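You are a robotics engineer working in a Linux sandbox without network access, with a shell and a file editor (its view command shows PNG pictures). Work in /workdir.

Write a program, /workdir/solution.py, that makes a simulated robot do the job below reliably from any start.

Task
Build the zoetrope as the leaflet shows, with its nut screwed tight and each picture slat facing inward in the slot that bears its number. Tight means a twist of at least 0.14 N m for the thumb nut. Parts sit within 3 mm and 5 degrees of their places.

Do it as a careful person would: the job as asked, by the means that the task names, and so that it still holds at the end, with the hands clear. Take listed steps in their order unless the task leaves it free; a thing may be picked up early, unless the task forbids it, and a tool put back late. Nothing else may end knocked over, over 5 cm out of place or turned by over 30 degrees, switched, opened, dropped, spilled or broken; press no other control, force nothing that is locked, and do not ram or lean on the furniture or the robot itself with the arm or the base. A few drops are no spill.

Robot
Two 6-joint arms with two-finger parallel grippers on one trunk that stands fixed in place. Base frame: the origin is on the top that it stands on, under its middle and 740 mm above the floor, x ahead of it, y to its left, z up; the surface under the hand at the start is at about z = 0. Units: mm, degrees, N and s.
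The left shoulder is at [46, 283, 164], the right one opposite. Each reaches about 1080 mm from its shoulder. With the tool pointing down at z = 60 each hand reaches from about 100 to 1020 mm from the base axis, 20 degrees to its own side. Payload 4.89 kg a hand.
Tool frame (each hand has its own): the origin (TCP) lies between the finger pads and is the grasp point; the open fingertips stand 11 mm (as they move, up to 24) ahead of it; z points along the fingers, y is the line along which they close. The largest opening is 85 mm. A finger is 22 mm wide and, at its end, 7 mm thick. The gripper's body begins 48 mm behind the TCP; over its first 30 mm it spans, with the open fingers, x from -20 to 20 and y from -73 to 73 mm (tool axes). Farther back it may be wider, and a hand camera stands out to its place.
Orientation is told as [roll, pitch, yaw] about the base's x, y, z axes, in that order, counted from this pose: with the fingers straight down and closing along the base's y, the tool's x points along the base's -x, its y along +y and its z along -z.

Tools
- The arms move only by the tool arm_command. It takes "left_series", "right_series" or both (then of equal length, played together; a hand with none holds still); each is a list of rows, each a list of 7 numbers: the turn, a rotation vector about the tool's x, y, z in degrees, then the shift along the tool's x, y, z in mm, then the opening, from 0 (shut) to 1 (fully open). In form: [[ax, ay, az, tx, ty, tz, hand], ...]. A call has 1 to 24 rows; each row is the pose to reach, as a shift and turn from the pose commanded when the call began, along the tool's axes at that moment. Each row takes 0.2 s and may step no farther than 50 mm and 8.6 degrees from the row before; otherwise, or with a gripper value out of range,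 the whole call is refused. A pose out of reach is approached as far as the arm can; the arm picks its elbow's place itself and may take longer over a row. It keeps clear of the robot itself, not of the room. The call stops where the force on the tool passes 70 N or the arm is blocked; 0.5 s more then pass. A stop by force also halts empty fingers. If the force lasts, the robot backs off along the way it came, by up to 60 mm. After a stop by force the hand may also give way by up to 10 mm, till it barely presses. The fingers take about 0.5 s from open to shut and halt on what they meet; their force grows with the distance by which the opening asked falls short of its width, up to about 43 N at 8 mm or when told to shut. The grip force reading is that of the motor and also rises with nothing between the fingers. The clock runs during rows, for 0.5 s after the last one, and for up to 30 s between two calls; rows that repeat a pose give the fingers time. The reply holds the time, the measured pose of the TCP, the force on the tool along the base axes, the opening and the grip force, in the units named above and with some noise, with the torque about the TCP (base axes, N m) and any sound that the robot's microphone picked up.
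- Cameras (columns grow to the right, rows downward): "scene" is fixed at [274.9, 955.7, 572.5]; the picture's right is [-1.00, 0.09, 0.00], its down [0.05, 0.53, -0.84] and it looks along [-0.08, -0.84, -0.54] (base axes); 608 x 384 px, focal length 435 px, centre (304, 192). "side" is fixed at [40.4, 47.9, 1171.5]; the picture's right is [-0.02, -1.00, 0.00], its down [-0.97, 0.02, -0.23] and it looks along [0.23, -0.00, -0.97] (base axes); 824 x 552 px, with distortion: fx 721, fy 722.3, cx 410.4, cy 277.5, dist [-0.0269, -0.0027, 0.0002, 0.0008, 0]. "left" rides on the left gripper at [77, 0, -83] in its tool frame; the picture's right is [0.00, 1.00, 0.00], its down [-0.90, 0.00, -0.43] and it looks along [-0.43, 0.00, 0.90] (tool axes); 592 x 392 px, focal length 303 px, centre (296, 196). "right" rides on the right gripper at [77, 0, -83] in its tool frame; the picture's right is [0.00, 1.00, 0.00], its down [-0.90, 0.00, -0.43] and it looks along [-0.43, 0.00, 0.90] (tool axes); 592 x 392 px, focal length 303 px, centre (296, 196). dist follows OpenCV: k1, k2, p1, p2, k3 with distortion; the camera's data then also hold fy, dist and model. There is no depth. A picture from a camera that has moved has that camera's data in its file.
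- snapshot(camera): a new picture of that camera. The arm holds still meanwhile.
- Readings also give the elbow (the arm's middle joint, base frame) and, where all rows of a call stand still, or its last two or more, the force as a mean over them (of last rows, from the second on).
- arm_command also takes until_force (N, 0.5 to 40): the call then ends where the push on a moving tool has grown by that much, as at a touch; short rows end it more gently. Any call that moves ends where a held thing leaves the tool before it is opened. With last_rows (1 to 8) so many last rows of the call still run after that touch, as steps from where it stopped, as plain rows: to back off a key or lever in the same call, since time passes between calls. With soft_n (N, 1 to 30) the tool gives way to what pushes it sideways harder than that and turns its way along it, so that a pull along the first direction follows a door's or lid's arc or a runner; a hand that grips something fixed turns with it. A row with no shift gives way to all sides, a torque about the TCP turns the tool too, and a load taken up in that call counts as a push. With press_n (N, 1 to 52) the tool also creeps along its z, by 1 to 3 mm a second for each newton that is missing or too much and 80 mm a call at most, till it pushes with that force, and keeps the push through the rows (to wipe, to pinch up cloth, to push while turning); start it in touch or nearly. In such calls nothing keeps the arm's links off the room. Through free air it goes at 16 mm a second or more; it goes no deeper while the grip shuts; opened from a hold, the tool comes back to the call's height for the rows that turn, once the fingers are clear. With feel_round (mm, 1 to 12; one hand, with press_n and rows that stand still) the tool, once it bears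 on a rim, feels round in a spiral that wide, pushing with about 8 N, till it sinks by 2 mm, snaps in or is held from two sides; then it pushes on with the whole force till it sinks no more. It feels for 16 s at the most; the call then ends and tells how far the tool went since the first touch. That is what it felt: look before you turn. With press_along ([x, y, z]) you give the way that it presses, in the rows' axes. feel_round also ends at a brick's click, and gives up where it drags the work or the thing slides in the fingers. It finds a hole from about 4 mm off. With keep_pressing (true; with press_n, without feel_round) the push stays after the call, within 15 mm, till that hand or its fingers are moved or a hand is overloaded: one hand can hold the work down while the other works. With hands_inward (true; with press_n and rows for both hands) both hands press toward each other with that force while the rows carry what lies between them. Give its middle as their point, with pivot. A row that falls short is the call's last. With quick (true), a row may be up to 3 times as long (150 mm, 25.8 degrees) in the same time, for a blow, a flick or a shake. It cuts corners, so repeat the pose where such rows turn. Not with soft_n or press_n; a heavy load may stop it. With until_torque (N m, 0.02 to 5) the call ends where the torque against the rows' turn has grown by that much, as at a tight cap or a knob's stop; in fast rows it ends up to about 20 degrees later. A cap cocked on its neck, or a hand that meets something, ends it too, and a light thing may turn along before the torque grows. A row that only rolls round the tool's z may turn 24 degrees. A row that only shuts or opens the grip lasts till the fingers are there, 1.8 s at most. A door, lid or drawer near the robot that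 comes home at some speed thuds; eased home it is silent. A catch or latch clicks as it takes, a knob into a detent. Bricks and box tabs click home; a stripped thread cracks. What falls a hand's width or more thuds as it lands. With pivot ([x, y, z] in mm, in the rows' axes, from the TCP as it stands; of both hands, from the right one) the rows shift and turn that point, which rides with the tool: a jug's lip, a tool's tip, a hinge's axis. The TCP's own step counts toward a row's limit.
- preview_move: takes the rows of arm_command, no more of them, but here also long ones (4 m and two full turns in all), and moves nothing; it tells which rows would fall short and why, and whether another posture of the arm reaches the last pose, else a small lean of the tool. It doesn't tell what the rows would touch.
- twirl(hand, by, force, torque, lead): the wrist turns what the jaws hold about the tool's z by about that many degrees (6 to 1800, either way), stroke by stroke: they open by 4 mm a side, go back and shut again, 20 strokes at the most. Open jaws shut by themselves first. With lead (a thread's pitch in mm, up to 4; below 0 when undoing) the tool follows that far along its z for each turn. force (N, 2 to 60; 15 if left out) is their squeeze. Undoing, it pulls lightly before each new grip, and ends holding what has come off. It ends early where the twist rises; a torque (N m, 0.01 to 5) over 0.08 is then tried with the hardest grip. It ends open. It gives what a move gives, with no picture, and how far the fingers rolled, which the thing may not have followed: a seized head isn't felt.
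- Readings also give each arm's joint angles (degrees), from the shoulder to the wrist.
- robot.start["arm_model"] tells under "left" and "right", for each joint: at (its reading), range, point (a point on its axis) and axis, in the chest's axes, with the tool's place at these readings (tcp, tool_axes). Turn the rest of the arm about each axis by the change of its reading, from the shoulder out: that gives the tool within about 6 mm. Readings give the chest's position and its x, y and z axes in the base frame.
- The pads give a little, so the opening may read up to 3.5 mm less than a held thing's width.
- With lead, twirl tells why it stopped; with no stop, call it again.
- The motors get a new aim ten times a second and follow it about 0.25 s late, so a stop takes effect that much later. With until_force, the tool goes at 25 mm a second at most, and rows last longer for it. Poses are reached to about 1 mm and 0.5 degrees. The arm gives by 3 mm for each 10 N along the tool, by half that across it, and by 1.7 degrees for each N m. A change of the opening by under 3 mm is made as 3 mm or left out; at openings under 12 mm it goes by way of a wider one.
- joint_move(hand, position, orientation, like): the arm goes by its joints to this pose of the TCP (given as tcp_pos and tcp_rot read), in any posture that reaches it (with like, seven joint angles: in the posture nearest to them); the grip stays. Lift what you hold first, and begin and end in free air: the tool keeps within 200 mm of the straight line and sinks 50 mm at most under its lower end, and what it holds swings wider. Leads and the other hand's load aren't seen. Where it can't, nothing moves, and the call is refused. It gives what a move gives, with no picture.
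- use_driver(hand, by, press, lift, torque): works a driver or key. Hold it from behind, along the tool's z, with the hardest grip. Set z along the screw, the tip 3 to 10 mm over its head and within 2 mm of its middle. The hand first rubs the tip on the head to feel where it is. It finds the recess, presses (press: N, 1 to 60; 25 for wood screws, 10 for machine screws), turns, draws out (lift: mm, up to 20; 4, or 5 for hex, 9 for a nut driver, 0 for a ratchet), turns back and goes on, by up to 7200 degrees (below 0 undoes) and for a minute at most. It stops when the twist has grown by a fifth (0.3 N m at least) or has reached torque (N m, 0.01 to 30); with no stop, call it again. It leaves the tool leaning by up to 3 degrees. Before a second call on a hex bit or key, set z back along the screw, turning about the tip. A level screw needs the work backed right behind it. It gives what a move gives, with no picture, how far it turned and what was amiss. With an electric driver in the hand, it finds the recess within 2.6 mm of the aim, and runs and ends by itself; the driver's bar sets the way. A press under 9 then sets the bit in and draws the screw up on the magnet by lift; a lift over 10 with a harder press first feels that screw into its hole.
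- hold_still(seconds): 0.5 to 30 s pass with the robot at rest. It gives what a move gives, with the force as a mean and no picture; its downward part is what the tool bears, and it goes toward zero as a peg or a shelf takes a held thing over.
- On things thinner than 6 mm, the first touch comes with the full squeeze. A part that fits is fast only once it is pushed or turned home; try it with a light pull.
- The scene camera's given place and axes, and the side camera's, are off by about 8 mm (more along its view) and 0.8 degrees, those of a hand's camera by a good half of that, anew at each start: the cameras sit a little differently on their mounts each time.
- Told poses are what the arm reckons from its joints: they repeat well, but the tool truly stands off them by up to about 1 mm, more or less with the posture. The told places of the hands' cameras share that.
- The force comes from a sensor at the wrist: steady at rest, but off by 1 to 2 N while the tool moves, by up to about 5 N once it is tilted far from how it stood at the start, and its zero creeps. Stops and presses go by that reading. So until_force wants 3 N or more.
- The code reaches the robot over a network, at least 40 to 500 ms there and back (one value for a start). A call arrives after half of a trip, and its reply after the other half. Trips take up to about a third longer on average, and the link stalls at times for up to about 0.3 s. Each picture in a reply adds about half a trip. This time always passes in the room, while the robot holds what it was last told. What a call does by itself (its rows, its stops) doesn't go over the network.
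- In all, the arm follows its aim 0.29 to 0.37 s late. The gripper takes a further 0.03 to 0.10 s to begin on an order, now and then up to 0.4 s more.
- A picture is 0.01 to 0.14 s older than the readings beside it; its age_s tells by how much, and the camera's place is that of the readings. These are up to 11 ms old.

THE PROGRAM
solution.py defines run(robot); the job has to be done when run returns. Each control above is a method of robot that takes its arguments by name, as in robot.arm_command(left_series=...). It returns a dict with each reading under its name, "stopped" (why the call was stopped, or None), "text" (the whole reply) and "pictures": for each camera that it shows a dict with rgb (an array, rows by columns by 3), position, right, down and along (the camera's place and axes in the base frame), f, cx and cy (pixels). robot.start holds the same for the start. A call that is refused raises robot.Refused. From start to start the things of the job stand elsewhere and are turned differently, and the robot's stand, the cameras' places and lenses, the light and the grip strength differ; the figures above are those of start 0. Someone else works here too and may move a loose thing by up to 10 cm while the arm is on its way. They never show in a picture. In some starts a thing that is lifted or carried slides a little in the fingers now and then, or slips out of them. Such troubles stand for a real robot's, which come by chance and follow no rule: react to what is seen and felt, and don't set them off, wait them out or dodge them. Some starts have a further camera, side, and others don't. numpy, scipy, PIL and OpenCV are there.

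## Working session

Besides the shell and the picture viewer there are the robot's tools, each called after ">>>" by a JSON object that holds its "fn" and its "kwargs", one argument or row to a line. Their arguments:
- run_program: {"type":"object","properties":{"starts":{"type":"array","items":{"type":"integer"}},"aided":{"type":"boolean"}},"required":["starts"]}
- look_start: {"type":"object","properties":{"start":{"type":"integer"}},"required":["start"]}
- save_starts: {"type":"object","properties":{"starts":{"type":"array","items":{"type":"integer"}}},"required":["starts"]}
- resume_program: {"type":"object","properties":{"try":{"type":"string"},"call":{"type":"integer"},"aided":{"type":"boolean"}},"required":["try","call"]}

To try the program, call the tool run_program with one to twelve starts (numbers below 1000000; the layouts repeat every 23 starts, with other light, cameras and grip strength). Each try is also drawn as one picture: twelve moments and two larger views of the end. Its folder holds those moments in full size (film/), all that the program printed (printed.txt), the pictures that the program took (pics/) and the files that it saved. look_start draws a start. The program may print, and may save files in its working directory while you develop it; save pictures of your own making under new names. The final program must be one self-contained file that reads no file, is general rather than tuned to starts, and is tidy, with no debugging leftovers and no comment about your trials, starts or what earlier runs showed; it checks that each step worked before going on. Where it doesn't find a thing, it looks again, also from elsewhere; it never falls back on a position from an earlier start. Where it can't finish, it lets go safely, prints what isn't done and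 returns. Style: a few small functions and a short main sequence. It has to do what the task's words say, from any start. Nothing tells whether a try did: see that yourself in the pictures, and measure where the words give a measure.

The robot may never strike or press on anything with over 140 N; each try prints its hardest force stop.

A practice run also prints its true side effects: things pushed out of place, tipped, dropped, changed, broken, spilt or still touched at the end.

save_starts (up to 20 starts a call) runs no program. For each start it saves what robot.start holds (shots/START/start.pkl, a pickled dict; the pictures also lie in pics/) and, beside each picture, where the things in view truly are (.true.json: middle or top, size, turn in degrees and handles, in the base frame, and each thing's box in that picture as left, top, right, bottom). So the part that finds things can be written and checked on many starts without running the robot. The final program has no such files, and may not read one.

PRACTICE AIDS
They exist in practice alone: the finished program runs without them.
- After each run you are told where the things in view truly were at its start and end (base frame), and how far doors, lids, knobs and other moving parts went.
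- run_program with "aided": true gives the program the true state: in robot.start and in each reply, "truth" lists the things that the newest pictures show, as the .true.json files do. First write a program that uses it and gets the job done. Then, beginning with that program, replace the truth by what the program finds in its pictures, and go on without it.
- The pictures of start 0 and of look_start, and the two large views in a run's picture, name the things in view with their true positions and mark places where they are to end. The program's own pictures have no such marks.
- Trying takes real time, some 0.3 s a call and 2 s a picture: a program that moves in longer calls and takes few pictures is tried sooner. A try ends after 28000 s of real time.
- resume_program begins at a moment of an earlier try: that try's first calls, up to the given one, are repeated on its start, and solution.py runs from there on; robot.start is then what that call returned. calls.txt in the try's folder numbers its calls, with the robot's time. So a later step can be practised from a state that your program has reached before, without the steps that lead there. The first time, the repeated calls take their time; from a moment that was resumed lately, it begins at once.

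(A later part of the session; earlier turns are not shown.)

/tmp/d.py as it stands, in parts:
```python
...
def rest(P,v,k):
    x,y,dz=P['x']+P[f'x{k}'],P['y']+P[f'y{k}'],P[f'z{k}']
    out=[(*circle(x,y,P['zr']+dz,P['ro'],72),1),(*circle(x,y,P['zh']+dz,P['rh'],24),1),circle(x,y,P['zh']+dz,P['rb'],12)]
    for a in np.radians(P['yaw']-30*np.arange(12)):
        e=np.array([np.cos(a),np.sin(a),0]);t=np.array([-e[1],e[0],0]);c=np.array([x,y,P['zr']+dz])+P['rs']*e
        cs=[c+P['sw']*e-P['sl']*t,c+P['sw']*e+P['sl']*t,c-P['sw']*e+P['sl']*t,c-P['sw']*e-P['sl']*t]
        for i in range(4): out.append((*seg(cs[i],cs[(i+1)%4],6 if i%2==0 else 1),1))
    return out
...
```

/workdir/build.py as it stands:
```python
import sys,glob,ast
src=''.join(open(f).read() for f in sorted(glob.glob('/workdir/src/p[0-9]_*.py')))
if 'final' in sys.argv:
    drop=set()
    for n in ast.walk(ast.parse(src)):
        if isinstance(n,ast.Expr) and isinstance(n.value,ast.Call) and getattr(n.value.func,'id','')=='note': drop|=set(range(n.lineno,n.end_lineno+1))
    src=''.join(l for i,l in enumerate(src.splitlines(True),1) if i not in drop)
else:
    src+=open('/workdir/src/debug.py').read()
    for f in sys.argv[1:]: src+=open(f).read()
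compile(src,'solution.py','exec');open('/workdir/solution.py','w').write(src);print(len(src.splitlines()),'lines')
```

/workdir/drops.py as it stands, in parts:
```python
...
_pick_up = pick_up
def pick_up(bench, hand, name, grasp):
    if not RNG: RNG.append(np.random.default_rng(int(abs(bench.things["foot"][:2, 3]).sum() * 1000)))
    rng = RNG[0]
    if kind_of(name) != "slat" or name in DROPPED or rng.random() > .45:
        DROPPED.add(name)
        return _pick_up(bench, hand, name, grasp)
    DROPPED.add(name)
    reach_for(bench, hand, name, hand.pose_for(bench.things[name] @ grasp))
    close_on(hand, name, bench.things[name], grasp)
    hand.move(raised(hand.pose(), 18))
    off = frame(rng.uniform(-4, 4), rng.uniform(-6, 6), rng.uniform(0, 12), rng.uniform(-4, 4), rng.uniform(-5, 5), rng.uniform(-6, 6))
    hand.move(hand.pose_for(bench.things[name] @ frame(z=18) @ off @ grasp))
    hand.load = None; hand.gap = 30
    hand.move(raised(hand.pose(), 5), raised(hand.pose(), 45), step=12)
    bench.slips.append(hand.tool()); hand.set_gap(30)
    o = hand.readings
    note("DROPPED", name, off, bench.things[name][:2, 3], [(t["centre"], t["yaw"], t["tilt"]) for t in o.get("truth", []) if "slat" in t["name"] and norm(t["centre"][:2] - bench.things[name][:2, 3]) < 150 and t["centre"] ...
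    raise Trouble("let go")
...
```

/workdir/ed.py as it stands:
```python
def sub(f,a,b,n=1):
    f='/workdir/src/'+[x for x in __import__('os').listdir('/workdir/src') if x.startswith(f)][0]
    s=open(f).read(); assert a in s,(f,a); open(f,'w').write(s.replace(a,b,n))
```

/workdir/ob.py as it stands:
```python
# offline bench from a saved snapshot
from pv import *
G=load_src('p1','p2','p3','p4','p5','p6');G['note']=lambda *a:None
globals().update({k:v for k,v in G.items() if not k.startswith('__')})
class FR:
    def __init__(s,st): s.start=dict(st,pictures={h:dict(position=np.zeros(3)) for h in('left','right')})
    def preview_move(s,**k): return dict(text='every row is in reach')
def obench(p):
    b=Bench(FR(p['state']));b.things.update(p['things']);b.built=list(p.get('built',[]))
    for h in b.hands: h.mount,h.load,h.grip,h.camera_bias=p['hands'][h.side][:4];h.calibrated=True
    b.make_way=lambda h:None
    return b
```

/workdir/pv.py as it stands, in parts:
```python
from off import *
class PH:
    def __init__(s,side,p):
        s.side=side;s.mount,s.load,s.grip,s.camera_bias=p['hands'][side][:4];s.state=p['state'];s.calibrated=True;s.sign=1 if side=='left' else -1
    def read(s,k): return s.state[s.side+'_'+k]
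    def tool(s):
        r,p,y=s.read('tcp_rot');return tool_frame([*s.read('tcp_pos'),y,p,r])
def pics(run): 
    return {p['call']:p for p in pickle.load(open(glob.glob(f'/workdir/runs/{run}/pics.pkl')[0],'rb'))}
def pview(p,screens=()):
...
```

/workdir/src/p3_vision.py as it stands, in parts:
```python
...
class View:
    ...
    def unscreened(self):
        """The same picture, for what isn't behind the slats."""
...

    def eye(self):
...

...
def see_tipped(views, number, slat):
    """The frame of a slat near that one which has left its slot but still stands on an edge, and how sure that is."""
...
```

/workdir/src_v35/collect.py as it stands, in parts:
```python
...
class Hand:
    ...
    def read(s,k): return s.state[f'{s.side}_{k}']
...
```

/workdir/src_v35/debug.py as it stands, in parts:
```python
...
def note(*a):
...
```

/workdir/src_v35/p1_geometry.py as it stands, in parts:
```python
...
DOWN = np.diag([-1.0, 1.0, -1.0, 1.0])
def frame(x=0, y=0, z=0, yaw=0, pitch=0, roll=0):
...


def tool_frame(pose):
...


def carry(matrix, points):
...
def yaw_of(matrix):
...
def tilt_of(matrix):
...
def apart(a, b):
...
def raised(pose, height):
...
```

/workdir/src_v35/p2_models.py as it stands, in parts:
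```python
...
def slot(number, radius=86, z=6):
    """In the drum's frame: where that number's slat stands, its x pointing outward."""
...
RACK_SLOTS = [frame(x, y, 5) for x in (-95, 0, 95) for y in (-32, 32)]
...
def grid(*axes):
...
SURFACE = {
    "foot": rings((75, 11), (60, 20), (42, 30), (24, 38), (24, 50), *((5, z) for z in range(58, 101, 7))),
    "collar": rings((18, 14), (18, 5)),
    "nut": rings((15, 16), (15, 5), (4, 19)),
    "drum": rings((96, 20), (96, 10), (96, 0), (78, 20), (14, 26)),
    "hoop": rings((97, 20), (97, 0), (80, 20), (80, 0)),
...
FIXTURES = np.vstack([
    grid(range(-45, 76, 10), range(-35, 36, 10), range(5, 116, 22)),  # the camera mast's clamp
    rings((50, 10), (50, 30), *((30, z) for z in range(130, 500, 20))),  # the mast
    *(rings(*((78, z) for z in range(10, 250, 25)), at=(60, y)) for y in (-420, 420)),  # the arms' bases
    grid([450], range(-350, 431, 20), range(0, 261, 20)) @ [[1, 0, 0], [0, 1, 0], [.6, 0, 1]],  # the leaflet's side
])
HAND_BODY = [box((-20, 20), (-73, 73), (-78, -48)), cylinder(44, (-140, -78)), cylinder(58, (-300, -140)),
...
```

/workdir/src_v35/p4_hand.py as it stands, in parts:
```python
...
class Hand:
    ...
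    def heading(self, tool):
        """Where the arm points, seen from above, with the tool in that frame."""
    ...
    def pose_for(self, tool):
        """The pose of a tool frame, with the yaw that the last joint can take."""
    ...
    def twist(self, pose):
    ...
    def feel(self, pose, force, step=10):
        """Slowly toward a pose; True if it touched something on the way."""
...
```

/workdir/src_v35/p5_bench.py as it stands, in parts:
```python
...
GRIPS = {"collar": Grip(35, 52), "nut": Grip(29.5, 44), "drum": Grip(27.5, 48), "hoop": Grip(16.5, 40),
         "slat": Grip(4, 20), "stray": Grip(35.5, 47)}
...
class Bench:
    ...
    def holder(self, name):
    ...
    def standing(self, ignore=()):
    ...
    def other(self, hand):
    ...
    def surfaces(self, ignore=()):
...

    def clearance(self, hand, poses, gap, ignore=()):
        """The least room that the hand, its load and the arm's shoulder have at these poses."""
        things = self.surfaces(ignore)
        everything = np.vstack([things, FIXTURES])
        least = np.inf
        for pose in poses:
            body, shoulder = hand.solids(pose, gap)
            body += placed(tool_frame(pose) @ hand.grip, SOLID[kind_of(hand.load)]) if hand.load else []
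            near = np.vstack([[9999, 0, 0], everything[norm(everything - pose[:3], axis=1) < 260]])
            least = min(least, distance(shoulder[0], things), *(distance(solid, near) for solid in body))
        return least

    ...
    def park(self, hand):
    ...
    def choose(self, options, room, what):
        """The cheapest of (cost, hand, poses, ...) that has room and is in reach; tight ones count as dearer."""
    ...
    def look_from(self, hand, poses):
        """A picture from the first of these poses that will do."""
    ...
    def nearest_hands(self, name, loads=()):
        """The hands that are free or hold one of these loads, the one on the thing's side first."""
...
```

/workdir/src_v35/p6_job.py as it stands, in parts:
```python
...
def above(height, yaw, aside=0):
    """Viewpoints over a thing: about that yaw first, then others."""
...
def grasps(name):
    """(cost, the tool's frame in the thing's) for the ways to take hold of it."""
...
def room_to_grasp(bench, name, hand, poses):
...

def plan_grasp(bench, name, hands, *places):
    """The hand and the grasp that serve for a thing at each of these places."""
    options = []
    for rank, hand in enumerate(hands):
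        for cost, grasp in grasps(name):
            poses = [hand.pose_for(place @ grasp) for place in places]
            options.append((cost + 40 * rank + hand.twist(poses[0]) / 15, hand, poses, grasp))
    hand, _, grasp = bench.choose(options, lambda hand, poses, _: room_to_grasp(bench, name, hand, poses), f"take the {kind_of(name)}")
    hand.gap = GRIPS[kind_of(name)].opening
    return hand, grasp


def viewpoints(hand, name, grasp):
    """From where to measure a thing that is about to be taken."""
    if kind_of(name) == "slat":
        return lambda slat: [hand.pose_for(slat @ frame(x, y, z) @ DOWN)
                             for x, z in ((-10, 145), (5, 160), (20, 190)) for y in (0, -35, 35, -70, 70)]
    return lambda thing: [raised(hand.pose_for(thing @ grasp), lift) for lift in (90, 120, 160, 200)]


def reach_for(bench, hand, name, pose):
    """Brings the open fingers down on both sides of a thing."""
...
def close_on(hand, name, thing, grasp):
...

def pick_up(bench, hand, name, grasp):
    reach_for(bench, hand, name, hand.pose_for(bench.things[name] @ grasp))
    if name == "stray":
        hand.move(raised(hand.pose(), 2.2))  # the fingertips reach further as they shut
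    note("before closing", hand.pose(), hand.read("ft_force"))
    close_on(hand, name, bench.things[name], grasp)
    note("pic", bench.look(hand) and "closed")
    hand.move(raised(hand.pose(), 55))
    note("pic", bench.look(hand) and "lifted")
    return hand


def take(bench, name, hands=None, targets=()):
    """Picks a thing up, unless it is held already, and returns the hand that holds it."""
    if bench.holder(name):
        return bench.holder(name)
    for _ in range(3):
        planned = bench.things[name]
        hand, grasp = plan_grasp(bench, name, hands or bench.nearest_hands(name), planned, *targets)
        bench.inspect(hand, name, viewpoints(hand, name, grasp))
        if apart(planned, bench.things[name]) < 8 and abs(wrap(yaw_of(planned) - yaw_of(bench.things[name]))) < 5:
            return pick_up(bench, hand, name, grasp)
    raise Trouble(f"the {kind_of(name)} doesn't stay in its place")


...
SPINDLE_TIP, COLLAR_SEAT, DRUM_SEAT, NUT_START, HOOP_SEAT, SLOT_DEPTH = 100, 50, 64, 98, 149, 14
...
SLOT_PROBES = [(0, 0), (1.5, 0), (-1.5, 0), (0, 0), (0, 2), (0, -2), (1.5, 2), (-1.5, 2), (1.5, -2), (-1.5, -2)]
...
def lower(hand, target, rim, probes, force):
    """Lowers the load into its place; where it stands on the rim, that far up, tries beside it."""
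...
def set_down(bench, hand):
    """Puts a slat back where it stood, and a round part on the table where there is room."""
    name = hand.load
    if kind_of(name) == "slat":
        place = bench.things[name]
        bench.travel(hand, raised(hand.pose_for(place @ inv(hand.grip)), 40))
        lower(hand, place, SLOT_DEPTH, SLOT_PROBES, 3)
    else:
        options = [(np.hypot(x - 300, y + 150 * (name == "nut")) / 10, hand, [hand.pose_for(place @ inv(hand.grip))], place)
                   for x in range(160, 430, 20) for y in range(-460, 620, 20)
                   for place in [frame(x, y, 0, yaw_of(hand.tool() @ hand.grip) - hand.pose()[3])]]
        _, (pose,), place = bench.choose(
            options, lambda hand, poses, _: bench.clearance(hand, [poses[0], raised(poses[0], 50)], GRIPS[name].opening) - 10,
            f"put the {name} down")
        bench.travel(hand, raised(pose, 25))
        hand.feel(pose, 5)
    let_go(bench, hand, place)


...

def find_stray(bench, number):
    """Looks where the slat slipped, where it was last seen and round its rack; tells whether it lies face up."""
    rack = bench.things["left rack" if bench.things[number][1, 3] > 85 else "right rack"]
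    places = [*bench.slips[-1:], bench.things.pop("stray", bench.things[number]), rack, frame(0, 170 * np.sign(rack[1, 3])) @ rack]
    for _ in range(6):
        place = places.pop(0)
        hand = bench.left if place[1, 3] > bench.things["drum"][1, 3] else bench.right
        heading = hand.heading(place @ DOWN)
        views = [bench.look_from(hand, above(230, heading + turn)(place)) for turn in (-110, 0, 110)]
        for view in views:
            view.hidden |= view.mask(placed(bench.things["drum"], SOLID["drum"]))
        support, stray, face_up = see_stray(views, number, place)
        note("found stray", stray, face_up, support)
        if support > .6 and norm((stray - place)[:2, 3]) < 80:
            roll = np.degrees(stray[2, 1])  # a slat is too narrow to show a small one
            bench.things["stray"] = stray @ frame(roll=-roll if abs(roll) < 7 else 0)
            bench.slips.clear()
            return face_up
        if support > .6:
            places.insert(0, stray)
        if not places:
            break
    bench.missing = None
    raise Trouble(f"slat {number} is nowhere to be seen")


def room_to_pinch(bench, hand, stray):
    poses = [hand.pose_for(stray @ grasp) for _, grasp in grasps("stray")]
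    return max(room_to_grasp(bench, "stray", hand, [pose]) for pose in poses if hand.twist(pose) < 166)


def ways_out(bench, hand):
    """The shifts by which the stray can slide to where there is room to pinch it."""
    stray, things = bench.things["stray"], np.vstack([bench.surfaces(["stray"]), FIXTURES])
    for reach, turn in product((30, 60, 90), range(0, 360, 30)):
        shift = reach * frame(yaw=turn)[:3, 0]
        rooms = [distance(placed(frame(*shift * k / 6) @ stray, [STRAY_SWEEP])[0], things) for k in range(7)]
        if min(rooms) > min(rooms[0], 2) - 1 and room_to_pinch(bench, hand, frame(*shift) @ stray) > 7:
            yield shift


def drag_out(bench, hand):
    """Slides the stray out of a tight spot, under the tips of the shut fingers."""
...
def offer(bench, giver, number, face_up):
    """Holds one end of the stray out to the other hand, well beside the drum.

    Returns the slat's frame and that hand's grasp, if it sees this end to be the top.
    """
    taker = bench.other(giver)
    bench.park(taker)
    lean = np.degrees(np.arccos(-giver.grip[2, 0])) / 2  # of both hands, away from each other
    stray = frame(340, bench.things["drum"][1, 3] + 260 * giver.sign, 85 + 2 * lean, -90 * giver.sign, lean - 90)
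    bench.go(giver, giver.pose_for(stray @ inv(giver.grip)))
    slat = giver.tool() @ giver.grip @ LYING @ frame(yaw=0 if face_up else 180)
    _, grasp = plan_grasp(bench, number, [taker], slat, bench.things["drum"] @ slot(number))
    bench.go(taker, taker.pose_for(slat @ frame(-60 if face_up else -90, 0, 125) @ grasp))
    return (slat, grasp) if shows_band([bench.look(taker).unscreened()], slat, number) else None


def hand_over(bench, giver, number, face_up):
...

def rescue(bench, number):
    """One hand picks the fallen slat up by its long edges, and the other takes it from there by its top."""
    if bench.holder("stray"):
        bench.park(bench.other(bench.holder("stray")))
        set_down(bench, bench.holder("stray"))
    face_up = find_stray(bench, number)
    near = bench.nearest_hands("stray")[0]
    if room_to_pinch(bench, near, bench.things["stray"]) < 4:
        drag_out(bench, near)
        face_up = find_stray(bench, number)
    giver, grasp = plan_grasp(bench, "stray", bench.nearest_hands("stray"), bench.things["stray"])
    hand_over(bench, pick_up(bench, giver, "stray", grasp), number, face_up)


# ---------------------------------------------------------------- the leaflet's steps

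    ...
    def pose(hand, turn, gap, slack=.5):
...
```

```bash
cd /workdir; export OMP_NUM_THREADS=1; python3 - <<'E'
from ed import sub
# leaflet side
sub('p2','''    grid([450], range(-350, 431, 20), range(0, 261, 20)) @ [[1, 0, 0], [0, 1, 0], [.6, 0, 1]],  # the leaflet's side
])''','''])
LEAFLET_SIDE = grid([450], range(-350, 431, 20), range(0, 261, 20)) @ [[1, 0, 0], [0, 1, 0], [.6, 0, 1]]''')
sub('p5','''    def clearance(self''','''    def fixtures(self):
        """What else to keep clear of; where a stray lies on the leaflet's side, that side begins beyond it."""
        beyond = carry(self.things.get("stray", np.eye(4)), SURFACE["stray"])[:, 0].max() - LEAFLET_SIDE[0, 0]
        return np.vstack([FIXTURES, LEAFLET_SIDE + [max(beyond, 0), 0, 0]])

    def clearance(self''')
sub('p5','np.vstack([things, FIXTURES])','np.vstack([things, self.fixtures()])')
sub('p6','np.vstack([bench.surfaces(["stray"]), FIXTURES])','np.vstack([bench.surfaces(["stray"]), bench.fixtures()])')
# grasps with explicit ways and places
sub('p6','''def plan_grasp(bench, name, hands, *places):''','''def plan_grasp(bench, name, hands, *places, ways=None):''')
sub('p6','for cost, grasp in grasps(name):\n            poses','for cost, grasp in ways or grasps(name):\n            poses')
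sub('p6','''def pick_up(bench, hand, name, grasp):
    reach_for(bench, hand, name, hand.pose_for(bench.things[name] @ grasp))''','''def pick_up(bench, hand, name, place, grasp):
    reach_for(bench, hand, name, hand.pose_for(place @ grasp))''')
sub('p6','close_on(hand, name, bench.things[name], grasp)','close_on(hand, name, place, grasp)')
sub('p6','return pick_up(bench, hand, name, grasp)','return pick_up(bench, hand, name, bench.things[name], grasp)')
sub('p6','''        lower(hand, place, SLOT_DEPTH, SLOT_PROBES, 3)
    else:''','''        try:
            lower(hand, place, SLOT_DEPTH, SLOT_PROBES, 3)
        except Trouble:
            if not hand.load:
                raise
            hand.feel(raised(hand.pose(), -20), 3)
    else:''')
sub('p6','''def find_stray(bench, number):''','''def take_tipped(bench, number):
    """Picks the slat up by its faces if it has only tipped onto an edge beside its slot."""
    home, hands = bench.things[number], bench.nearest_hands(number)
    views = [bench.look_from(hands[0], above(height, yaw_of(home))(home @ frame(x))).unscreened()
             for x, height in ((-10, 150), (-40, 210))]
    tipped, support = see_tipped(views, number, home)
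    note("found stray", tipped @ frame(z=47.5), "tipped", support)
    if support > .57:
        ways = [(abs(pitch) / 2 + 72 - z, grasp) for z in (72, 56, 40) for yaw in (90, -90) for pitch in range(-60, 61, 15)
                for grasp in [frame(0, 0, z, yaw, pitch) @ frame(z=15) @ DOWN] if tilt_of(tipped @ grasp @ DOWN) < 50]
        hand, grasp = plan_grasp(bench, number, hands, tipped, home, ways=ways)
        pick_up(bench, hand, number, tipped, grasp)


def find_stray(bench, number):''')
sub('p6','''        heading = hand.heading(place @ DOWN)
        views = [bench.look_from(hand, above(230, heading + turn)(place)) for turn in (-110, 0, 110)]
''','''        over = frame(max(place[0, 3], 200), np.clip(place[1, 3], -340, 340))
        views = [bench.look_from(hand, above(230, hand.heading(over @ DOWN) + turn)(over)) for turn in (-110, 0, 110)]
''')
sub('p6','''    return max(room_to_grasp(bench, "stray", hand, [pose]) for pose in poses if hand.twist(pose) < 166)
''','''    return max((room_to_grasp(bench, "stray", hand, [pose]) for pose in poses
                if hand.twist(pose) < 166 and norm(pose[:2] - hand.base[:2]) > 200), default=0)
''')
sub('p6','''    """Holds one end of the stray out to the other hand, well beside the drum.
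''','''    """Holds one end of the stray out to the other hand, well beside the drum.
''')
sub('p6','''    stray = frame(340, bench.things["drum"][1, 3] + 260 * giver.sign, 85 + 2 * lean, -90 * giver.sign, lean - 90)
    bench.go(giver, giver.pose_for(stray @ inv(giver.grip)))
''','''    options = [(abs(turn) + 100 * (side != giver.sign), giver, [giver.pose_for(stray @ inv(giver.grip))])
               for side in (1, -1) for turn in (0, 15, 30, 45, 60) for stray in [frame(
                   340, bench.things["drum"][1, 3] + 230 * side, 85 + 2 * lean, -(90 + turn) * giver.sign, lean - 90)]]
    _, (pose,) = bench.choose(options, lambda hand, poses: bench.clearance(hand, poses, hand.gap), "hand the slat over")
    bench.go(giver, pose)
''')
s=open('src/p6_job.py').read()
a=s.index('def rescue(');b=s.index("# ---------------------------------------------------------------- the leaflet's steps")
s=s[:a]+'''def take_stray(bench, number):
    """One hand picks the fallen slat up by its long edges, and the other takes it from there by its top."""
    face_up = find_stray(bench, number)
    hands = bench.nearest_hands("stray")
    if room_to_pinch(bench, hands[0], bench.things["stray"]) < 4:
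        drag_out(bench, hands[0])
        face_up = find_stray(bench, number)
    giver, grasp = plan_grasp(bench, "stray", hands, bench.things["stray"])
    hand_over(bench, pick_up(bench, giver, "stray", bench.things["stray"], grasp), number, face_up)


def rescue(bench, number):
    """Gets a slat that has fallen over back into its rack, or into a hand by its top."""
    if bench.holder("stray"):
        bench.park(bench.other(bench.holder("stray")))
        set_down(bench, bench.holder("stray"))
    if "stray" not in bench.things and not bench.holder(number):
        take_tipped(bench, number)
    if bench.holder(number):
        set_down(bench, bench.holder(number))
        bench.missing = None
    else:
        take_stray(bench, number)


'''+s[b:]
open('src/p6_job.py','w').write(s)
s=open('drops.py').read().replace("def pick_up(bench, hand, name, grasp)","def pick_up(bench, hand, name, place, grasp)").replace("_pick_up(bench, hand, name, grasp)","_pick_up(bench, hand, name, place, grasp)")
open('drops.py','w').write(s)
E
cat exp.py resume.py; cat > sta.py <<'E'
from ob import *
G['note']=lambda *a:print(*[np.round(x,1) if isinstance(x,np.ndarray) else x for x in a])
for run,c,n in (('035_start116',332,12),('035_start117',416,2),('035_start118',245,10),('035_start119',201,10),('035_start126',285,12)):
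    P=pics(run);b=obench(P[c]);b.missing=n;g=b.left;g.gap=27
    class Stop(Exception):pass
    def go(hand,pose):
        r=hand.pose_for(tool_frame(pose));hand.pose=lambda:r
        if hand is b.right and norm(pose[:3]-hand.rest[:3])>1: print('taker',pose.round(0),b.clearance(hand,[pose],20));raise Stop
    b.go=go
    try: offer(b,g,n,True)
    except Stop: pass
E
python3 sta.py
```

```text
def experiment(bench, robot):
    number = next(n for n in (10, 11, 12, 1, 2, 3, 4, 5, 6, 7, 8, 9) if n not in bench.built)
    bench.missing = number
    print(attempt(bench, partial(set_slat, number=number), 4))
# python3 resume.py RUN SNAPSHOT_CALL experiment.py : solution.py that restores the bench as it was at that snapshot
import sys,pickle,glob,base64,subprocess
P={p['call']:p for p in pickle.load(open(glob.glob(f'/workdir/runs/{sys.argv[1]}/pics.pkl')[0],'rb'))}
p=P[int(sys.argv[2])]
st=dict(things={k:v.tolist() for k,v in p['things'].items()},built=p['built'],call=p['call'],
        hands={s:[x.tolist() if hasattr(x,'tolist') else x for x in h] for s,h in p['hands'].items()})
open('/tmp/res.py','w').write('''
STATE = %r
def restore(robot):
    o = robot.hold_still(seconds=.5)
    robot.start = dict(o, pictures={s: dict(position=np.zeros(3)) for s in ("left", "right")})
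    b = Bench(robot); b.things.update({k: np.array(v) for k, v in STATE["things"].items()}); b.built = STATE["built"]
    for h in b.hands:
        m, h.load, g, bias = STATE["hands"][h.side][:4]
        h.mount, h.grip, h.calibrated = np.array(m), None if g is None else np.array(g), True
        h.gap = 0 if h.load else h.read("finger_gap")
    return b
def _run(robot): experiment(restore(robot), robot)
''' % st)
subprocess.run(['python3','build.py','/tmp/res.py',sys.argv[3]])
unreachable left [array([ 362.65,  288.08,  184.34, -150.  ,  -45.  ,    0.  ])]
chose hand the slat over left [ 340.  -158.8  184.3  -90.   -45.    -0. ] cost 100 room 41.49497995159341
chose take the slat right [ 340.  -211.5  204.3    0.     0.    45. ] cost 1.3747205897358625 room 11.966535577079373
taker [ 340. -257.  335.    0.    0.   45.] 70.74809368595575
chose hand the slat over left [ 344.5  355.5  180.3 -105.   -37.5    0. ] cost 20.277287902539058 room 10.24090403248698
chose take the slat right [334.2 316.9 192.6 -15.   -0.   37.5] cost 4.893548344273734 room 11.96653557707942
taker [327. 289. 328. -15.  -0.  37.] 114.51693377454106
chose hand the slat over left [ 347.4  354.9  179.1 -120.   -37.5    0. ] cost 42.92645997640571 room 7.691180007864765
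chose take the slat right [328.8 322.6 192.6 150.   -0.  -37.5] cost 5.930251529629186 room 45.939070658093456
taker [315. 298. 328. 150.  -0. -37.] 103.57812820392598
unreachable left [array([ 351.97,  371.98,  192.3 , -135.  ,  -45.  ,    0.  ])]
chose hand the slat over left [340.  -83.1 192.3 -90.  -45.   -0. ] cost 100 room 41.76697587985886
chose take the slat right [ 340.  -126.5  204.3    0.     0.    45. ] cost 0.0633782575927512 room 49.00737134776564
taker [ 340. -172.  335.    0.    0.   45.] 113.22985696383218
unreachable left [array([ 352.42,  367.33,  192.85, -135.  ,  -45.  ,    0.  ])]
chose hand the slat over left [340.  -87.5 192.9 -90.  -45.   -0. ] cost 100 room 42.28184273855694
chose take the slat right [ 340.  -131.6  204.3    0.     0.    45. ] cost 0.2341139625696738 room 11.966535577079389
taker [ 340. -178.  335.    0.    0.   45.] 76.29727753172315
```

```bash
cd /workdir; export OMP_NUM_THREADS=1; python3 - <<'E'
from ed import sub
sub('p6','''    bench.park(taker)
    lean =''','''    lean =''')
sub('p6','''    options = [(abs(turn) + 100 * (side != giver.sign), giver, [giver.pose_for(stray @ inv(giver.grip))])
               for side in (1, -1) for turn in (0, 15, 30, 45, 60) for stray in [frame(
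                   340, bench.things["drum"][1, 3] + 230 * side, 85 + 2 * lean, -(90 + turn) * giver.sign, lean - 90)]]
''','''    options = [(turn + cost, giver, [giver.pose_for(stray @ inv(giver.grip))])
               for cost, aside in ((0, 230), (20, 180), (100, -230)) for turn in (0, 15, 30, 45) for stray in [frame(
                   340, bench.things["drum"][1, 3] + aside * giver.sign, 85 + 2 * lean, -(90 + turn) * giver.sign, lean - 90)]]
''')
E
python3 sta.py | grep -v taker | cut -c1-120; python3 resume.py 035_start115 227 exp.py; grep -n "#22[5-9]" runs/035_start115/log.txt | cut -c1-100; sed -n 225,229p runs/035_start115/calls.txt | cut -c1-100
```

```text
unreachable left [array([ 358.49,  243.5 ,  184.34, -135.  ,  -45.  ,    0.  ])]
unreachable left [array([ 353.08,  247.66,  184.34, -120.  ,  -45.  ,    0.  ])]
chose hand the slat over left [ 340.  -158.8  184.3  -90.   -45.    -0. ] cost 100 room 41.49497995159341
chose take the slat right [ 340.  -211.5  204.3    0.     0.    45. ] cost 1.3747205897358625 room 11.966535577079373
chose hand the slat over left [340.  306.1 180.3 -90.  -37.5   0. ] cost 20 room 15.841594664449417
chose take the slat right [340.  266.2 192.6   0.    0.   37.5] cost 3.4650241011763057 room 11.96653557707942
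chose hand the slat over left [ 343.8  306.3  179.1 -105.   -37.5    0. ] cost 36.07031326214345 room 11.64322891261885
chose take the slat right [334.2 270.3 192.6 -15.   -0.   37.5] cost 4.627235590615154 room 45.939070658093456
unreachable left [array([ 351.97,  371.98,  192.3 , -135.  ,  -45.  ,    0.  ])]
unreachable left [array([ 348.47,  324.67,  192.3 , -120.  ,  -45.  ,    0.  ])]
chose hand the slat over left [ 352.   322.   192.3 -135.   -45.     0. ] cost 65 room 28.083278303030145
chose take the slat right [321.3 291.3 204.3 135.    0.  -45. ] cost 4.696620475009867 room 49.00737134776564
unreachable left [array([ 352.42,  367.33,  192.85, -135.  ,  -45.  ,    0.  ])]
unreachable left [array([ 348.78,  320.12,  192.85, -120.  ,  -45.  ,    0.  ])]
chose hand the slat over left [ 352.4  317.3  192.9 -135.   -45.     0. ] cost 65 room 29.56759016539453
chose take the slat right [321.2 286.2 204.3 135.    0.  -45. ] cost 4.811239064176914 room 11.966535577079345
1503 lines
174:463 #225 DROPPED 12 <[-2.51 -5.41 5.91 -2.54 3.34 1.63]> [360.2 280.0] [[[356.0 336.0 30.0] 90.0
175:463 #227 TROUBLE let go [0 0]
176:466 #228 feel left [-0.50 0.30 -0.40 0.00 0.00 0.00] [-0.10 -0.40 0.10] None
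177:466 #229 chose take the slat left [360.2 280.0 92.0 -90.0 0.00 0.00] cost 5.93 room 12.0
225 463.4 s arm_command
226 463.4 s snapshot
227 463.6 s snapshot
228 465.9 s arm_command
229 466.0 s preview_move
```

>>> {"fn": "resume_program", "kwargs": {
  "try": "035_start115",
  "call": 227,
  "aided": true
}}

```text
start 115: the program ran to its end; ended at 511 s after 36 calls; force stops 0; side effects: none; picture: runs/036_start115/film.png
truly, at the start (base frame, mm): zoetrope foot middle [294.0, 30.0, 50.0], turned -105.0 degrees; steel collar middle [145.0, 112.0, 7.0], turned -75.0 degrees; slotted drum middle [313.0, 429.0, 13.0], turned -96.0 degrees; picture slat middle [265.0, -96.0, 53.0], turned -90.0 degrees; picture slat middle [170.0, 216.0, 53.0], turned -90.0 degrees; picture slat middle [360.0, 216.0, 53.0], turned -90.0 degrees; picture slat middle [170.0, -96.0, 53.0], turned -90.0 degrees; picture slat middle [265.0, 216.0, 53.0], turned -90.0 degrees; picture slat middle [360.0, -96.0, 53.0], turned -90.0 degrees; picture slat middle [170.0, 280.0, 53.0], turned -90.0 degrees; picture slat middle [265.0, -160.0, 53.0], turned -90.0 degrees; picture slat middle [360.0, -160.0, 53.0], turned -90.0 degrees; picture slat middle [265.0, 280.0, 53.0], turned -90.0 degrees; picture slat middle [170.0, -160.0, 53.0], turned -90.0 degrees; picture slat middle [360.0, 280.0, 53.0], turned -90.0 degrees; red hoop middle [286.0, -341.0, 10.0], turned -62.0 degrees
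truly, at the end (base frame, mm): zoetrope foot middle [294.0, 29.0, 50.0], turned -105.0 degrees; slotted drum middle [294.0, 29.0, 77.0], turned -105.0 degrees; picture slat middle [265.0, -96.0, 53.0], turned -90.0 degrees; picture slat middle [170.0, 216.0, 53.0], turned -90.0 degrees; picture slat middle [360.0, 216.0, 53.0], turned -90.0 degrees; picture slat middle [170.0, -96.0, 53.0], turned -90.0 degrees; picture slat middle [265.0, 216.0, 53.0], turned -90.0 degrees; picture slat middle [360.0, -96.0, 53.0], turned -90.0 degrees; picture slat middle [170.0, 280.0, 53.0], turned -90.0 degrees; picture slat middle [265.0, -160.0, 53.0], turned -90.0 degrees; picture slat middle [360.0, -160.0, 53.0], turned -90.0 degrees; picture slat middle [315.0, 109.0, 117.0], turned -15.0 degrees; picture slat middle [355.0, 91.0, 118.0], turned -45.0 degrees; picture slat middle [356.0, 336.0, 30.0], turned 90.0 degrees; red hoop middle [286.0, -341.0, 10.0], turned -62.0 degrees; thumb nut middle [294.0, 29.0, 100.0], turned 16.0 degrees
there is no way to take the slat
```

```bash
cd /workdir; grep -v "reply" runs/036_start115/log.txt | head -14 | cut -c1-260
```

```text
465 #2 chose get a view left [350.2 280.0 150.0 0.02 0.00 0.00] cost 0 room 35.5
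468 #5 chose get a view left [320.2 280.0 210.0 0.02 0.00 0.00] cost 0 room 50.6
470 #7 found stray <[357.5 337.7 26.8 -7.17 -0.47 -106.5]> tipped 0.82 TRUE [[[356.0 336.0 30.0] 90.0 105]]
470 #9 TROUBLE there is no way to take the slat [0 0]
478 #10 feel left [0.00 0.00 0.90 0.50 -0.20 0.40] [0.10 -0.60 0.20] None
478 #11 chose get a view left [350.2 280.0 150.0 0.02 0.00 0.00] cost 0 room 35.5
480 #14 chose get a view left [320.2 280.0 210.0 0.02 0.00 0.00] cost 0 room 50.6
482 #16 found stray <[356.8 337.6 27.4 -7.26 -0.58 -106.6]> tipped 0.84 TRUE [[[356.0 336.0 30.0] 90.0 105]]
482 #18 TROUBLE there is no way to take the slat [0 0]
490 #19 feel left [0.00 0.00 0.80 0.00 0.10 0.00] [0.70 0.10 -0.10] None
490 #20 chose get a view left [350.2 280.0 150.0 0.02 0.00 0.00] cost 0 room 35.5
492 #23 chose get a view left [320.2 280.0 210.0 0.02 0.00 0.00] cost 0 room 50.6
493 #25 found stray <[357.4 337.8 26.8 -7.25 -0.32 -106.0]> tipped 0.84 TRUE [[[356.0 336.0 30.0] 90.0 105]]
493 #27 TROUBLE there is no way to take the slat [0 0]
```

```bash
cd /workdir; export OMP_NUM_THREADS=1; python3 - <<'E'
from ed import sub
sub('p6','''def plan_grasp(bench, name, hands, *places, ways=None):''','''def plan_grasp(bench, name, hands, *places):''')
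sub('p6','for cost, grasp in ways or grasps(name):\n            poses','for cost, grasp in grasps(name):\n            poses')
sub('p6','''        return lambda slat: [hand.pose_for(slat @ frame(x, y, z) @ DOWN)
                             for x, z''','''        return lambda slat: [hand.pose_for(slat @ frame(x, y, z, yaw) @ DOWN) for yaw in (0, 25, -25)
                             for x, z''')
s=open('src/p6_job.py').read()
a=s.index('def take_tipped(');b=s.index("def find_stray(")
s=s[:a]+'''def find_tipped(bench, hand, number):
    """The slat's frame, if it has only tipped onto an edge beside its slot."""
    home = bench.things[number]
    views = [bench.look_from(hand, above(height, yaw_of(home))(home @ frame(x))).unscreened()
             for x, height in ((-10, 150), (-40, 210))]
    tipped, support = see_tipped(views, number, home)
    note("found stray", tipped @ frame(z=47.5), "tipped", support)
    return tipped if support > .57 else None


def take_tipped(bench, hand, number, tipped):
    """Picks it up by its faces, in such a way that the hand can stand it in a free slot of a rack."""
    slots = [bench.things[rack] @ place @ frame(yaw=yaw) for rack in ("left rack", "right rack") for place in RACK_SLOTS
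             for yaw in (0, 180)]
    slots = [place for place in slots if all(apart(place, other) > 9 for _, other in bench.standing())
             or apart(place, bench.things[number]) < 9]
    ways = [(abs(pitch) / 2 - z, frame(0, 0, z, yaw, pitch) @ frame(z=15) @ DOWN)
            for z in (72, 56, 40) for yaw in (90, -90) for pitch in range(-60, 61, 15)]
    options = [(cost + apart(tipped, place) / 10 + hand.twist(poses[1]) / 15, hand, poses, grasp, place)
               for cost, grasp in ways if tilt_of(tipped @ grasp @ DOWN) < 50
               for place in slots for poses in [[hand.pose_for(tipped @ grasp), hand.pose_for(place @ grasp)]]]
    *_, grasp, bench.things[number] = bench.choose(
        options, lambda hand, poses, *_: room_to_grasp(bench, number, hand, poses), "stand the slat up")
    hand.gap = GRIPS["slat"].opening
    pick_up(bench, hand, number, tipped, grasp)


'''+s[b:]
s=s.replace('''        take_tipped(bench, number)
''','''        hand = bench.nearest_hands(number)[0]
        tipped = find_tipped(bench, hand, number)
        if tipped is not None:
            take_tipped(bench, hand, number, tipped)
''')
s=s.replace('''    slots = [place for place in slots if all(apart(place, other) > 9 for _, other in bench.standing())
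             or apart(place, bench.things[number]) < 9]
''','''    slots = [place for place in slots if all(apart(place, other) > 9 for kind, other in bench.standing() if kind == "slat")]
''')
open('src/p6_job.py','w').write(s)
E
python3 resume.py 035_start115 227 exp.py
```

```text
1518 lines
```

>>> {"fn": "resume_program", "kwargs": {
  "try": "035_start115",
  "call": 227,
  "aided": true
}}

```text
start 115: the program ran to its end; ended at 512 s after 36 calls; force stops 0; side effects: none; picture: runs/037_start115/film.png
truly, at the start (base frame, mm): zoetrope foot middle [294.0, 30.0, 50.0], turned -105.0 degrees; steel collar middle [145.0, 112.0, 7.0], turned -75.0 degrees; slotted drum middle [313.0, 429.0, 13.0], turned -96.0 degrees; picture slat middle [265.0, -96.0, 53.0], turned -90.0 degrees; picture slat middle [170.0, 216.0, 53.0], turned -90.0 degrees; picture slat middle [360.0, 216.0, 53.0], turned -90.0 degrees; picture slat middle [170.0, -96.0, 53.0], turned -90.0 degrees; picture slat middle [265.0, 216.0, 53.0], turned -90.0 degrees; picture slat middle [360.0, -96.0, 53.0], turned -90.0 degrees; picture slat middle [170.0, 280.0, 53.0], turned -90.0 degrees; picture slat middle [265.0, -160.0, 53.0], turned -90.0 degrees; picture slat middle [360.0, -160.0, 53.0], turned -90.0 degrees; picture slat middle [265.0, 280.0, 53.0], turned -90.0 degrees; picture slat middle [170.0, -160.0, 53.0], turned -90.0 degrees; picture slat middle [360.0, 280.0, 53.0], turned -90.0 degrees; red hoop middle [286.0, -341.0, 10.0], turned -62.0 degrees
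truly, at the end (base frame, mm): zoetrope foot middle [294.0, 29.0, 50.0], turned -105.0 degrees; slotted drum middle [294.0, 29.0, 77.0], turned -105.0 degrees; picture slat middle [265.0, -96.0, 53.0], turned -90.0 degrees; picture slat middle [170.0, 216.0, 53.0], turned -90.0 degrees; picture slat middle [360.0, 216.0, 53.0], turned -90.0 degrees; picture slat middle [170.0, -96.0, 53.0], turned -90.0 degrees; picture slat middle [265.0, 216.0, 53.0], turned -90.0 degrees; picture slat middle [360.0, -96.0, 53.0], turned -90.0 degrees; picture slat middle [170.0, 280.0, 53.0], turned -90.0 degrees; picture slat middle [265.0, -160.0, 53.0], turned -90.0 degrees; picture slat middle [360.0, -160.0, 53.0], turned -90.0 degrees; picture slat middle [315.0, 109.0, 117.0], turned -15.0 degrees; picture slat middle [355.0, 91.0, 118.0], turned -45.0 degrees; picture slat middle [356.0, 336.0, 30.0], turned 90.0 degrees; red hoop middle [286.0, -341.0, 10.0], turned -62.0 degrees; thumb nut middle [294.0, 29.0, 100.0], turned 16.0 degrees
there is no way to stand the slat up
```

```bash
cd /workdir; grep -v "reply" runs/037_start115/log.txt | head -44 | cut -c1-200
```

```text
465 #2 chose get a view left [350.2 280.0 150.0 0.02 0.00 0.00] cost 0 room 35.5
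468 #5 chose get a view left [320.2 280.0 210.0 0.02 0.00 0.00] cost 0 room 50.6
470 #7 found stray <[356.6 337.6 27.2 -7.33 -0.49 -106.4]> tipped 0.81 TRUE [[[356.0 336.0 30.0] 90.0 105]]
470 #9 TROUBLE there is no way to stand the slat up [0 0]
478 #10 feel left [0.30 -0.10 0.50 0.00 0.10 0.00] [-0.20 -0.70 0.60] None
478 #11 chose get a view left [350.2 280.0 150.0 0.02 0.00 0.00] cost 0 room 35.5
480 #14 chose get a view left [320.2 280.0 210.0 0.02 0.00 0.00] cost 0 room 50.6
482 #16 found stray <[356.6 337.5 28.0 -7.50 -0.54 -106.7]> tipped 0.83 TRUE [[[356.0 336.0 30.0] 90.0 105]]
482 #18 TROUBLE there is no way to stand the slat up [0 0]
490 #19 feel left [-0.40 0.40 0.20 0.10 0.10 0.00] [0.80 0.60 0.20] None
490 #20 chose get a view left [350.2 280.0 150.0 0.02 0.00 0.00] cost 0 room 35.5
492 #23 chose get a view left [320.2 280.0 210.0 0.02 0.00 0.00] cost 0 room 50.6
493 #25 found stray <[356.9 337.5 27.5 -7.45 -0.48 -106.3]> tipped 0.81 TRUE [[[356.0 336.0 30.0] 90.0 105]]
493 #27 TROUBLE there is no way to stand the slat up [0 0]
502 #28 feel left [-0.70 0.30 0.50 0.10 0.10 0.00] [-0.10 0.40 0.10] None
502 #29 chose get a view left [350.2 280.0 150.0 0.02 0.00 0.00] cost 0 room 35.5
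503 #32 chose get a view left [320.2 280.0 210.0 0.02 0.00 0.00] cost 0 room 50.6
505 #34 found stray <[358.2 338.2 24.2 -6.75 -0.10 -105.8]> tipped 0.84 TRUE [[[356.0 336.0 30.0] 90.0 105]]
505 #36 TROUBLE there is no way to stand the slat up [0 0]
505 #36 END cpu 25.0
```

```bash
cd /workdir; export OMP_NUM_THREADS=1; cat > dbg.py <<'E'
from ob import *
P=pics('037_start115');b=obench(P[7]);b.missing=12
tipped=frame(356.6,337.6,27.2,-7.3,-.5,-106.4)@frame(z=-47.5);home=b.things[12]
for h in b.hands:
  for yaw in (90,-90):
    for pitch in range(-90,91,15):
      g=frame(0,0,72,yaw,pitch)@frame(z=15)@DOWN
      if tilt_of(tipped@g@DOWN)<50:
        ps=[h.pose_for(p@g) for p in (tipped,home,home@frame(yaw=180))]
        print(h.side,yaw,pitch,[(p.round(0).tolist(),round(h.twist(p)),round(room_to_grasp(b,12,h,[p]))) for p in ps])
E
python3 dbg.py
```

```text
left 90 -90 [([360.0, 365.0, 35.0, 83.0, 16.0, -1.0], 56, -11), ([360.0, 265.0, 77.0, 90.0, -90.0, 0.0], 128, -51), ([360.0, 295.0, 77.0, -90.0, -90.0, 0.0], 134, -16)]
left 90 -75 [([361.0, 369.0, 33.0, 82.0, 31.0, -1.0], 46, -16), ([360.0, 265.0, 81.0, 90.0, -75.0, -0.0], 127, -52), ([360.0, 294.0, 81.0, -90.0, -75.0, -0.0], 133, -16)]
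left 90 -60 [([361.0, 372.0, 31.0, 82.0, 46.0, -1.0], 39, -16), ([360.0, 267.0, 84.0, 90.0, -60.0, 0.0], 125, -40), ([360.0, 293.0, 84.0, -90.0, -60.0, -0.0], 129, -16)]
left -90 60 [([361.0, 372.0, 31.0, -98.0, -46.0, 1.0], 141, -16), ([360.0, 267.0, 84.0, -90.0, 60.0, 0.0], 55, -40), ([360.0, 293.0, 84.0, 90.0, 60.0, -0.0], 51, -16)]
left -90 75 [([361.0, 369.0, 33.0, -98.0, -31.0, 1.0], 134, -16), ([360.0, 265.0, 81.0, -90.0, 75.0, 0.0], 53, -52), ([360.0, 294.0, 81.0, 90.0, 75.0, 0.0], 47, -16)]
left -90 90 [([360.0, 365.0, 35.0, -97.0, -16.0, 1.0], 124, -11), ([360.0, 265.0, 77.0, -90.0, 90.0, 0.0], 52, -51), ([360.0, 295.0, 77.0, 90.0, 90.0, 0.0], 46, -16)]
right 90 -90 [([360.0, 365.0, 35.0, 83.0, 16.0, -1.0], 20, 41), ([360.0, 265.0, 77.0, 90.0, -90.0, 0.0], 48, -51), ([360.0, 295.0, 77.0, -90.0, -90.0, 0.0], 155, 38)]
right 90 -75 [([361.0, 369.0, 33.0, 82.0, 31.0, -1.0], 19, 40), ([360.0, 265.0, 81.0, 90.0, -75.0, -0.0], 47, -52), ([360.0, 294.0, 81.0, -90.0, -75.0, -0.0], 155, 36)]
right 90 -60 [([361.0, 372.0, 31.0, 82.0, 46.0, -1.0], 18, 36), ([360.0, 267.0, 84.0, 90.0, -60.0, 0.0], 45, -40), ([360.0, 293.0, 84.0, -90.0, -60.0, -0.0], 154, 34)]
right -90 60 [([361.0, 372.0, 31.0, -98.0, -46.0, 1.0], 162, 36), ([360.0, 267.0, 84.0, -90.0, 60.0, 0.0], 135, -40), ([360.0, 293.0, 84.0, 90.0, 60.0, -0.0], 26, 34)]
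right -90 75 [([361.0, 369.0, 33.0, -98.0, -31.0, 1.0], 161, 40), ([360.0, 265.0, 81.0, -90.0, 75.0, 0.0], 133, -52), ([360.0, 294.0, 81.0, 90.0, 75.0, 0.0], 25, 36)]
right -90 90 [([360.0, 365.0, 35.0, -97.0, -16.0, 1.0], 160, 41), ([360.0, 265.0, 77.0, -90.0, 90.0, 0.0], 132, -51), ([360.0, 295.0, 77.0, 90.0, 90.0, 0.0], 25, 38)]<sys>:0: UserWarning: Gimbal lock detected. Setting third angle to zero since it is not possible to uniquely determine all angles.
```

```bash
cd /workdir; export OMP_NUM_THREADS=1; python3 - <<'E'
s=open('src/p6_job.py').read()
a=s.index('def find_tipped(');b=s.index("def find_stray(")
s=s[:a]+'''def find_tipped(bench, number):
    """The slat's frame, if it has only tipped onto an edge beside its slot."""
    home, hand = bench.things[number], bench.nearest_hands(number)[0]
    views = [bench.look_from(hand, above(height, yaw_of(home))(home @ frame(x))).unscreened()
             for x, height in ((-10, 150), (-40, 210))]
    tipped, support = see_tipped(views, number, home)
    note("found stray", tipped @ frame(z=47.5), "tipped", support)
    return tipped if support > .57 else None


def take_tipped(bench, number, tipped):
    """Picks it up by its faces, in such a way that the hand can stand it in a free slot of a rack."""
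    slots = [bench.things[rack] @ place @ frame(yaw=yaw) for rack in ("left rack", "right rack") for place in RACK_SLOTS
             for yaw in (0, 180)]
    slots = [place for place in slots if all(apart(place, other) > 9 for kind, other in bench.standing() if kind == "slat")]
    ways = [(abs(pitch) / 2 - z, frame(0, 0, z, yaw, pitch) @ frame(z=15) @ DOWN)
            for z in (72, 56, 40) for yaw in (90, -90) for pitch in range(-60, 61, 15)]
    options = [(cost + 40 * rank + apart(tipped, place) / 10 + hand.twist(poses[1]) / 15, hand, poses, grasp, place)
               for cost, grasp in ways if tilt_of(tipped @ grasp @ DOWN) < 50
               for (rank, hand), place in product(enumerate(bench.nearest_hands(number)), slots)
               for poses in [[hand.pose_for(tipped @ grasp), hand.pose_for(place @ grasp)]]]
    hand, _, grasp, bench.things[number] = bench.choose(
        options, lambda hand, poses, *_: room_to_grasp(bench, number, hand, poses), "stand the slat up")
    hand.gap = GRIPS["slat"].opening
    pick_up(bench, hand, number, tipped, grasp)


'''+s[b:]
s=s.replace('''        hand = bench.nearest_hands(number)[0]
        tipped = find_tipped(bench, hand, number)
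        if tipped is not None:
            take_tipped(bench, hand, number, tipped)
''','''        tipped = find_tipped(bench, number)
        if tipped is not None:
            take_tipped(bench, number, tipped)
''')
open('src/p6_job.py','w').write(s)
E
python3 resume.py 035_start115 227 exp.py
```

```text
1518 lines
```

>>> {"fn": "resume_program", "kwargs": {
  "try": "035_start115",
  "call": 227,
  "aided": true
}}

```text
start 115: the program ran to its end; ended at 527 s after 85 calls; force stops 0; side effects: none; picture: runs/038_start115/film.png
truly, at the start (base frame, mm): zoetrope foot middle [294.0, 30.0, 50.0], turned -105.0 degrees; steel collar middle [145.0, 112.0, 7.0], turned -75.0 degrees; slotted drum middle [313.0, 429.0, 13.0], turned -96.0 degrees; picture slat middle [265.0, -96.0, 53.0], turned -90.0 degrees; picture slat middle [170.0, 216.0, 53.0], turned -90.0 degrees; picture slat middle [360.0, 216.0, 53.0], turned -90.0 degrees; picture slat middle [170.0, -96.0, 53.0], turned -90.0 degrees; picture slat middle [265.0, 216.0, 53.0], turned -90.0 degrees; picture slat middle [360.0, -96.0, 53.0], turned -90.0 degrees; picture slat middle [170.0, 280.0, 53.0], turned -90.0 degrees; picture slat middle [265.0, -160.0, 53.0], turned -90.0 degrees; picture slat middle [360.0, -160.0, 53.0], turned -90.0 degrees; picture slat middle [265.0, 280.0, 53.0], turned -90.0 degrees; picture slat middle [170.0, -160.0, 53.0], turned -90.0 degrees; picture slat middle [360.0, 280.0, 53.0], turned -90.0 degrees; red hoop middle [286.0, -341.0, 10.0], turned -62.0 degrees
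truly, at the end (base frame, mm): zoetrope foot middle [294.0, 29.0, 50.0], turned -105.0 degrees; slotted drum middle [294.0, 29.0, 77.0], turned -105.0 degrees; picture slat middle [265.0, -96.0, 53.0], turned -90.0 degrees; picture slat middle [170.0, 216.0, 53.0], turned -90.0 degrees; picture slat middle [360.0, 216.0, 53.0], turned -90.0 degrees; picture slat middle [170.0, -96.0, 53.0], turned -90.0 degrees; picture slat middle [265.0, 216.0, 53.0], turned -90.0 degrees; picture slat middle [360.0, -96.0, 53.0], turned -90.0 degrees; picture slat middle [170.0, 280.0, 53.0], turned -90.0 degrees; picture slat middle [265.0, -160.0, 53.0], turned -90.0 degrees; picture slat middle [360.0, -160.0, 53.0], turned -90.0 degrees; picture slat middle [315.0, 109.0, 117.0], turned -15.0 degrees; picture slat middle [355.0, 91.0, 118.0], turned -45.0 degrees; picture slat middle [356.0, 336.0, 30.0], turned 90.0 degrees; red hoop middle [286.0, -341.0, 10.0], turned -62.0 degrees; thumb nut middle [294.0, 29.0, 100.0], turned 16.0 degrees
there is no way to stand the slat up
```

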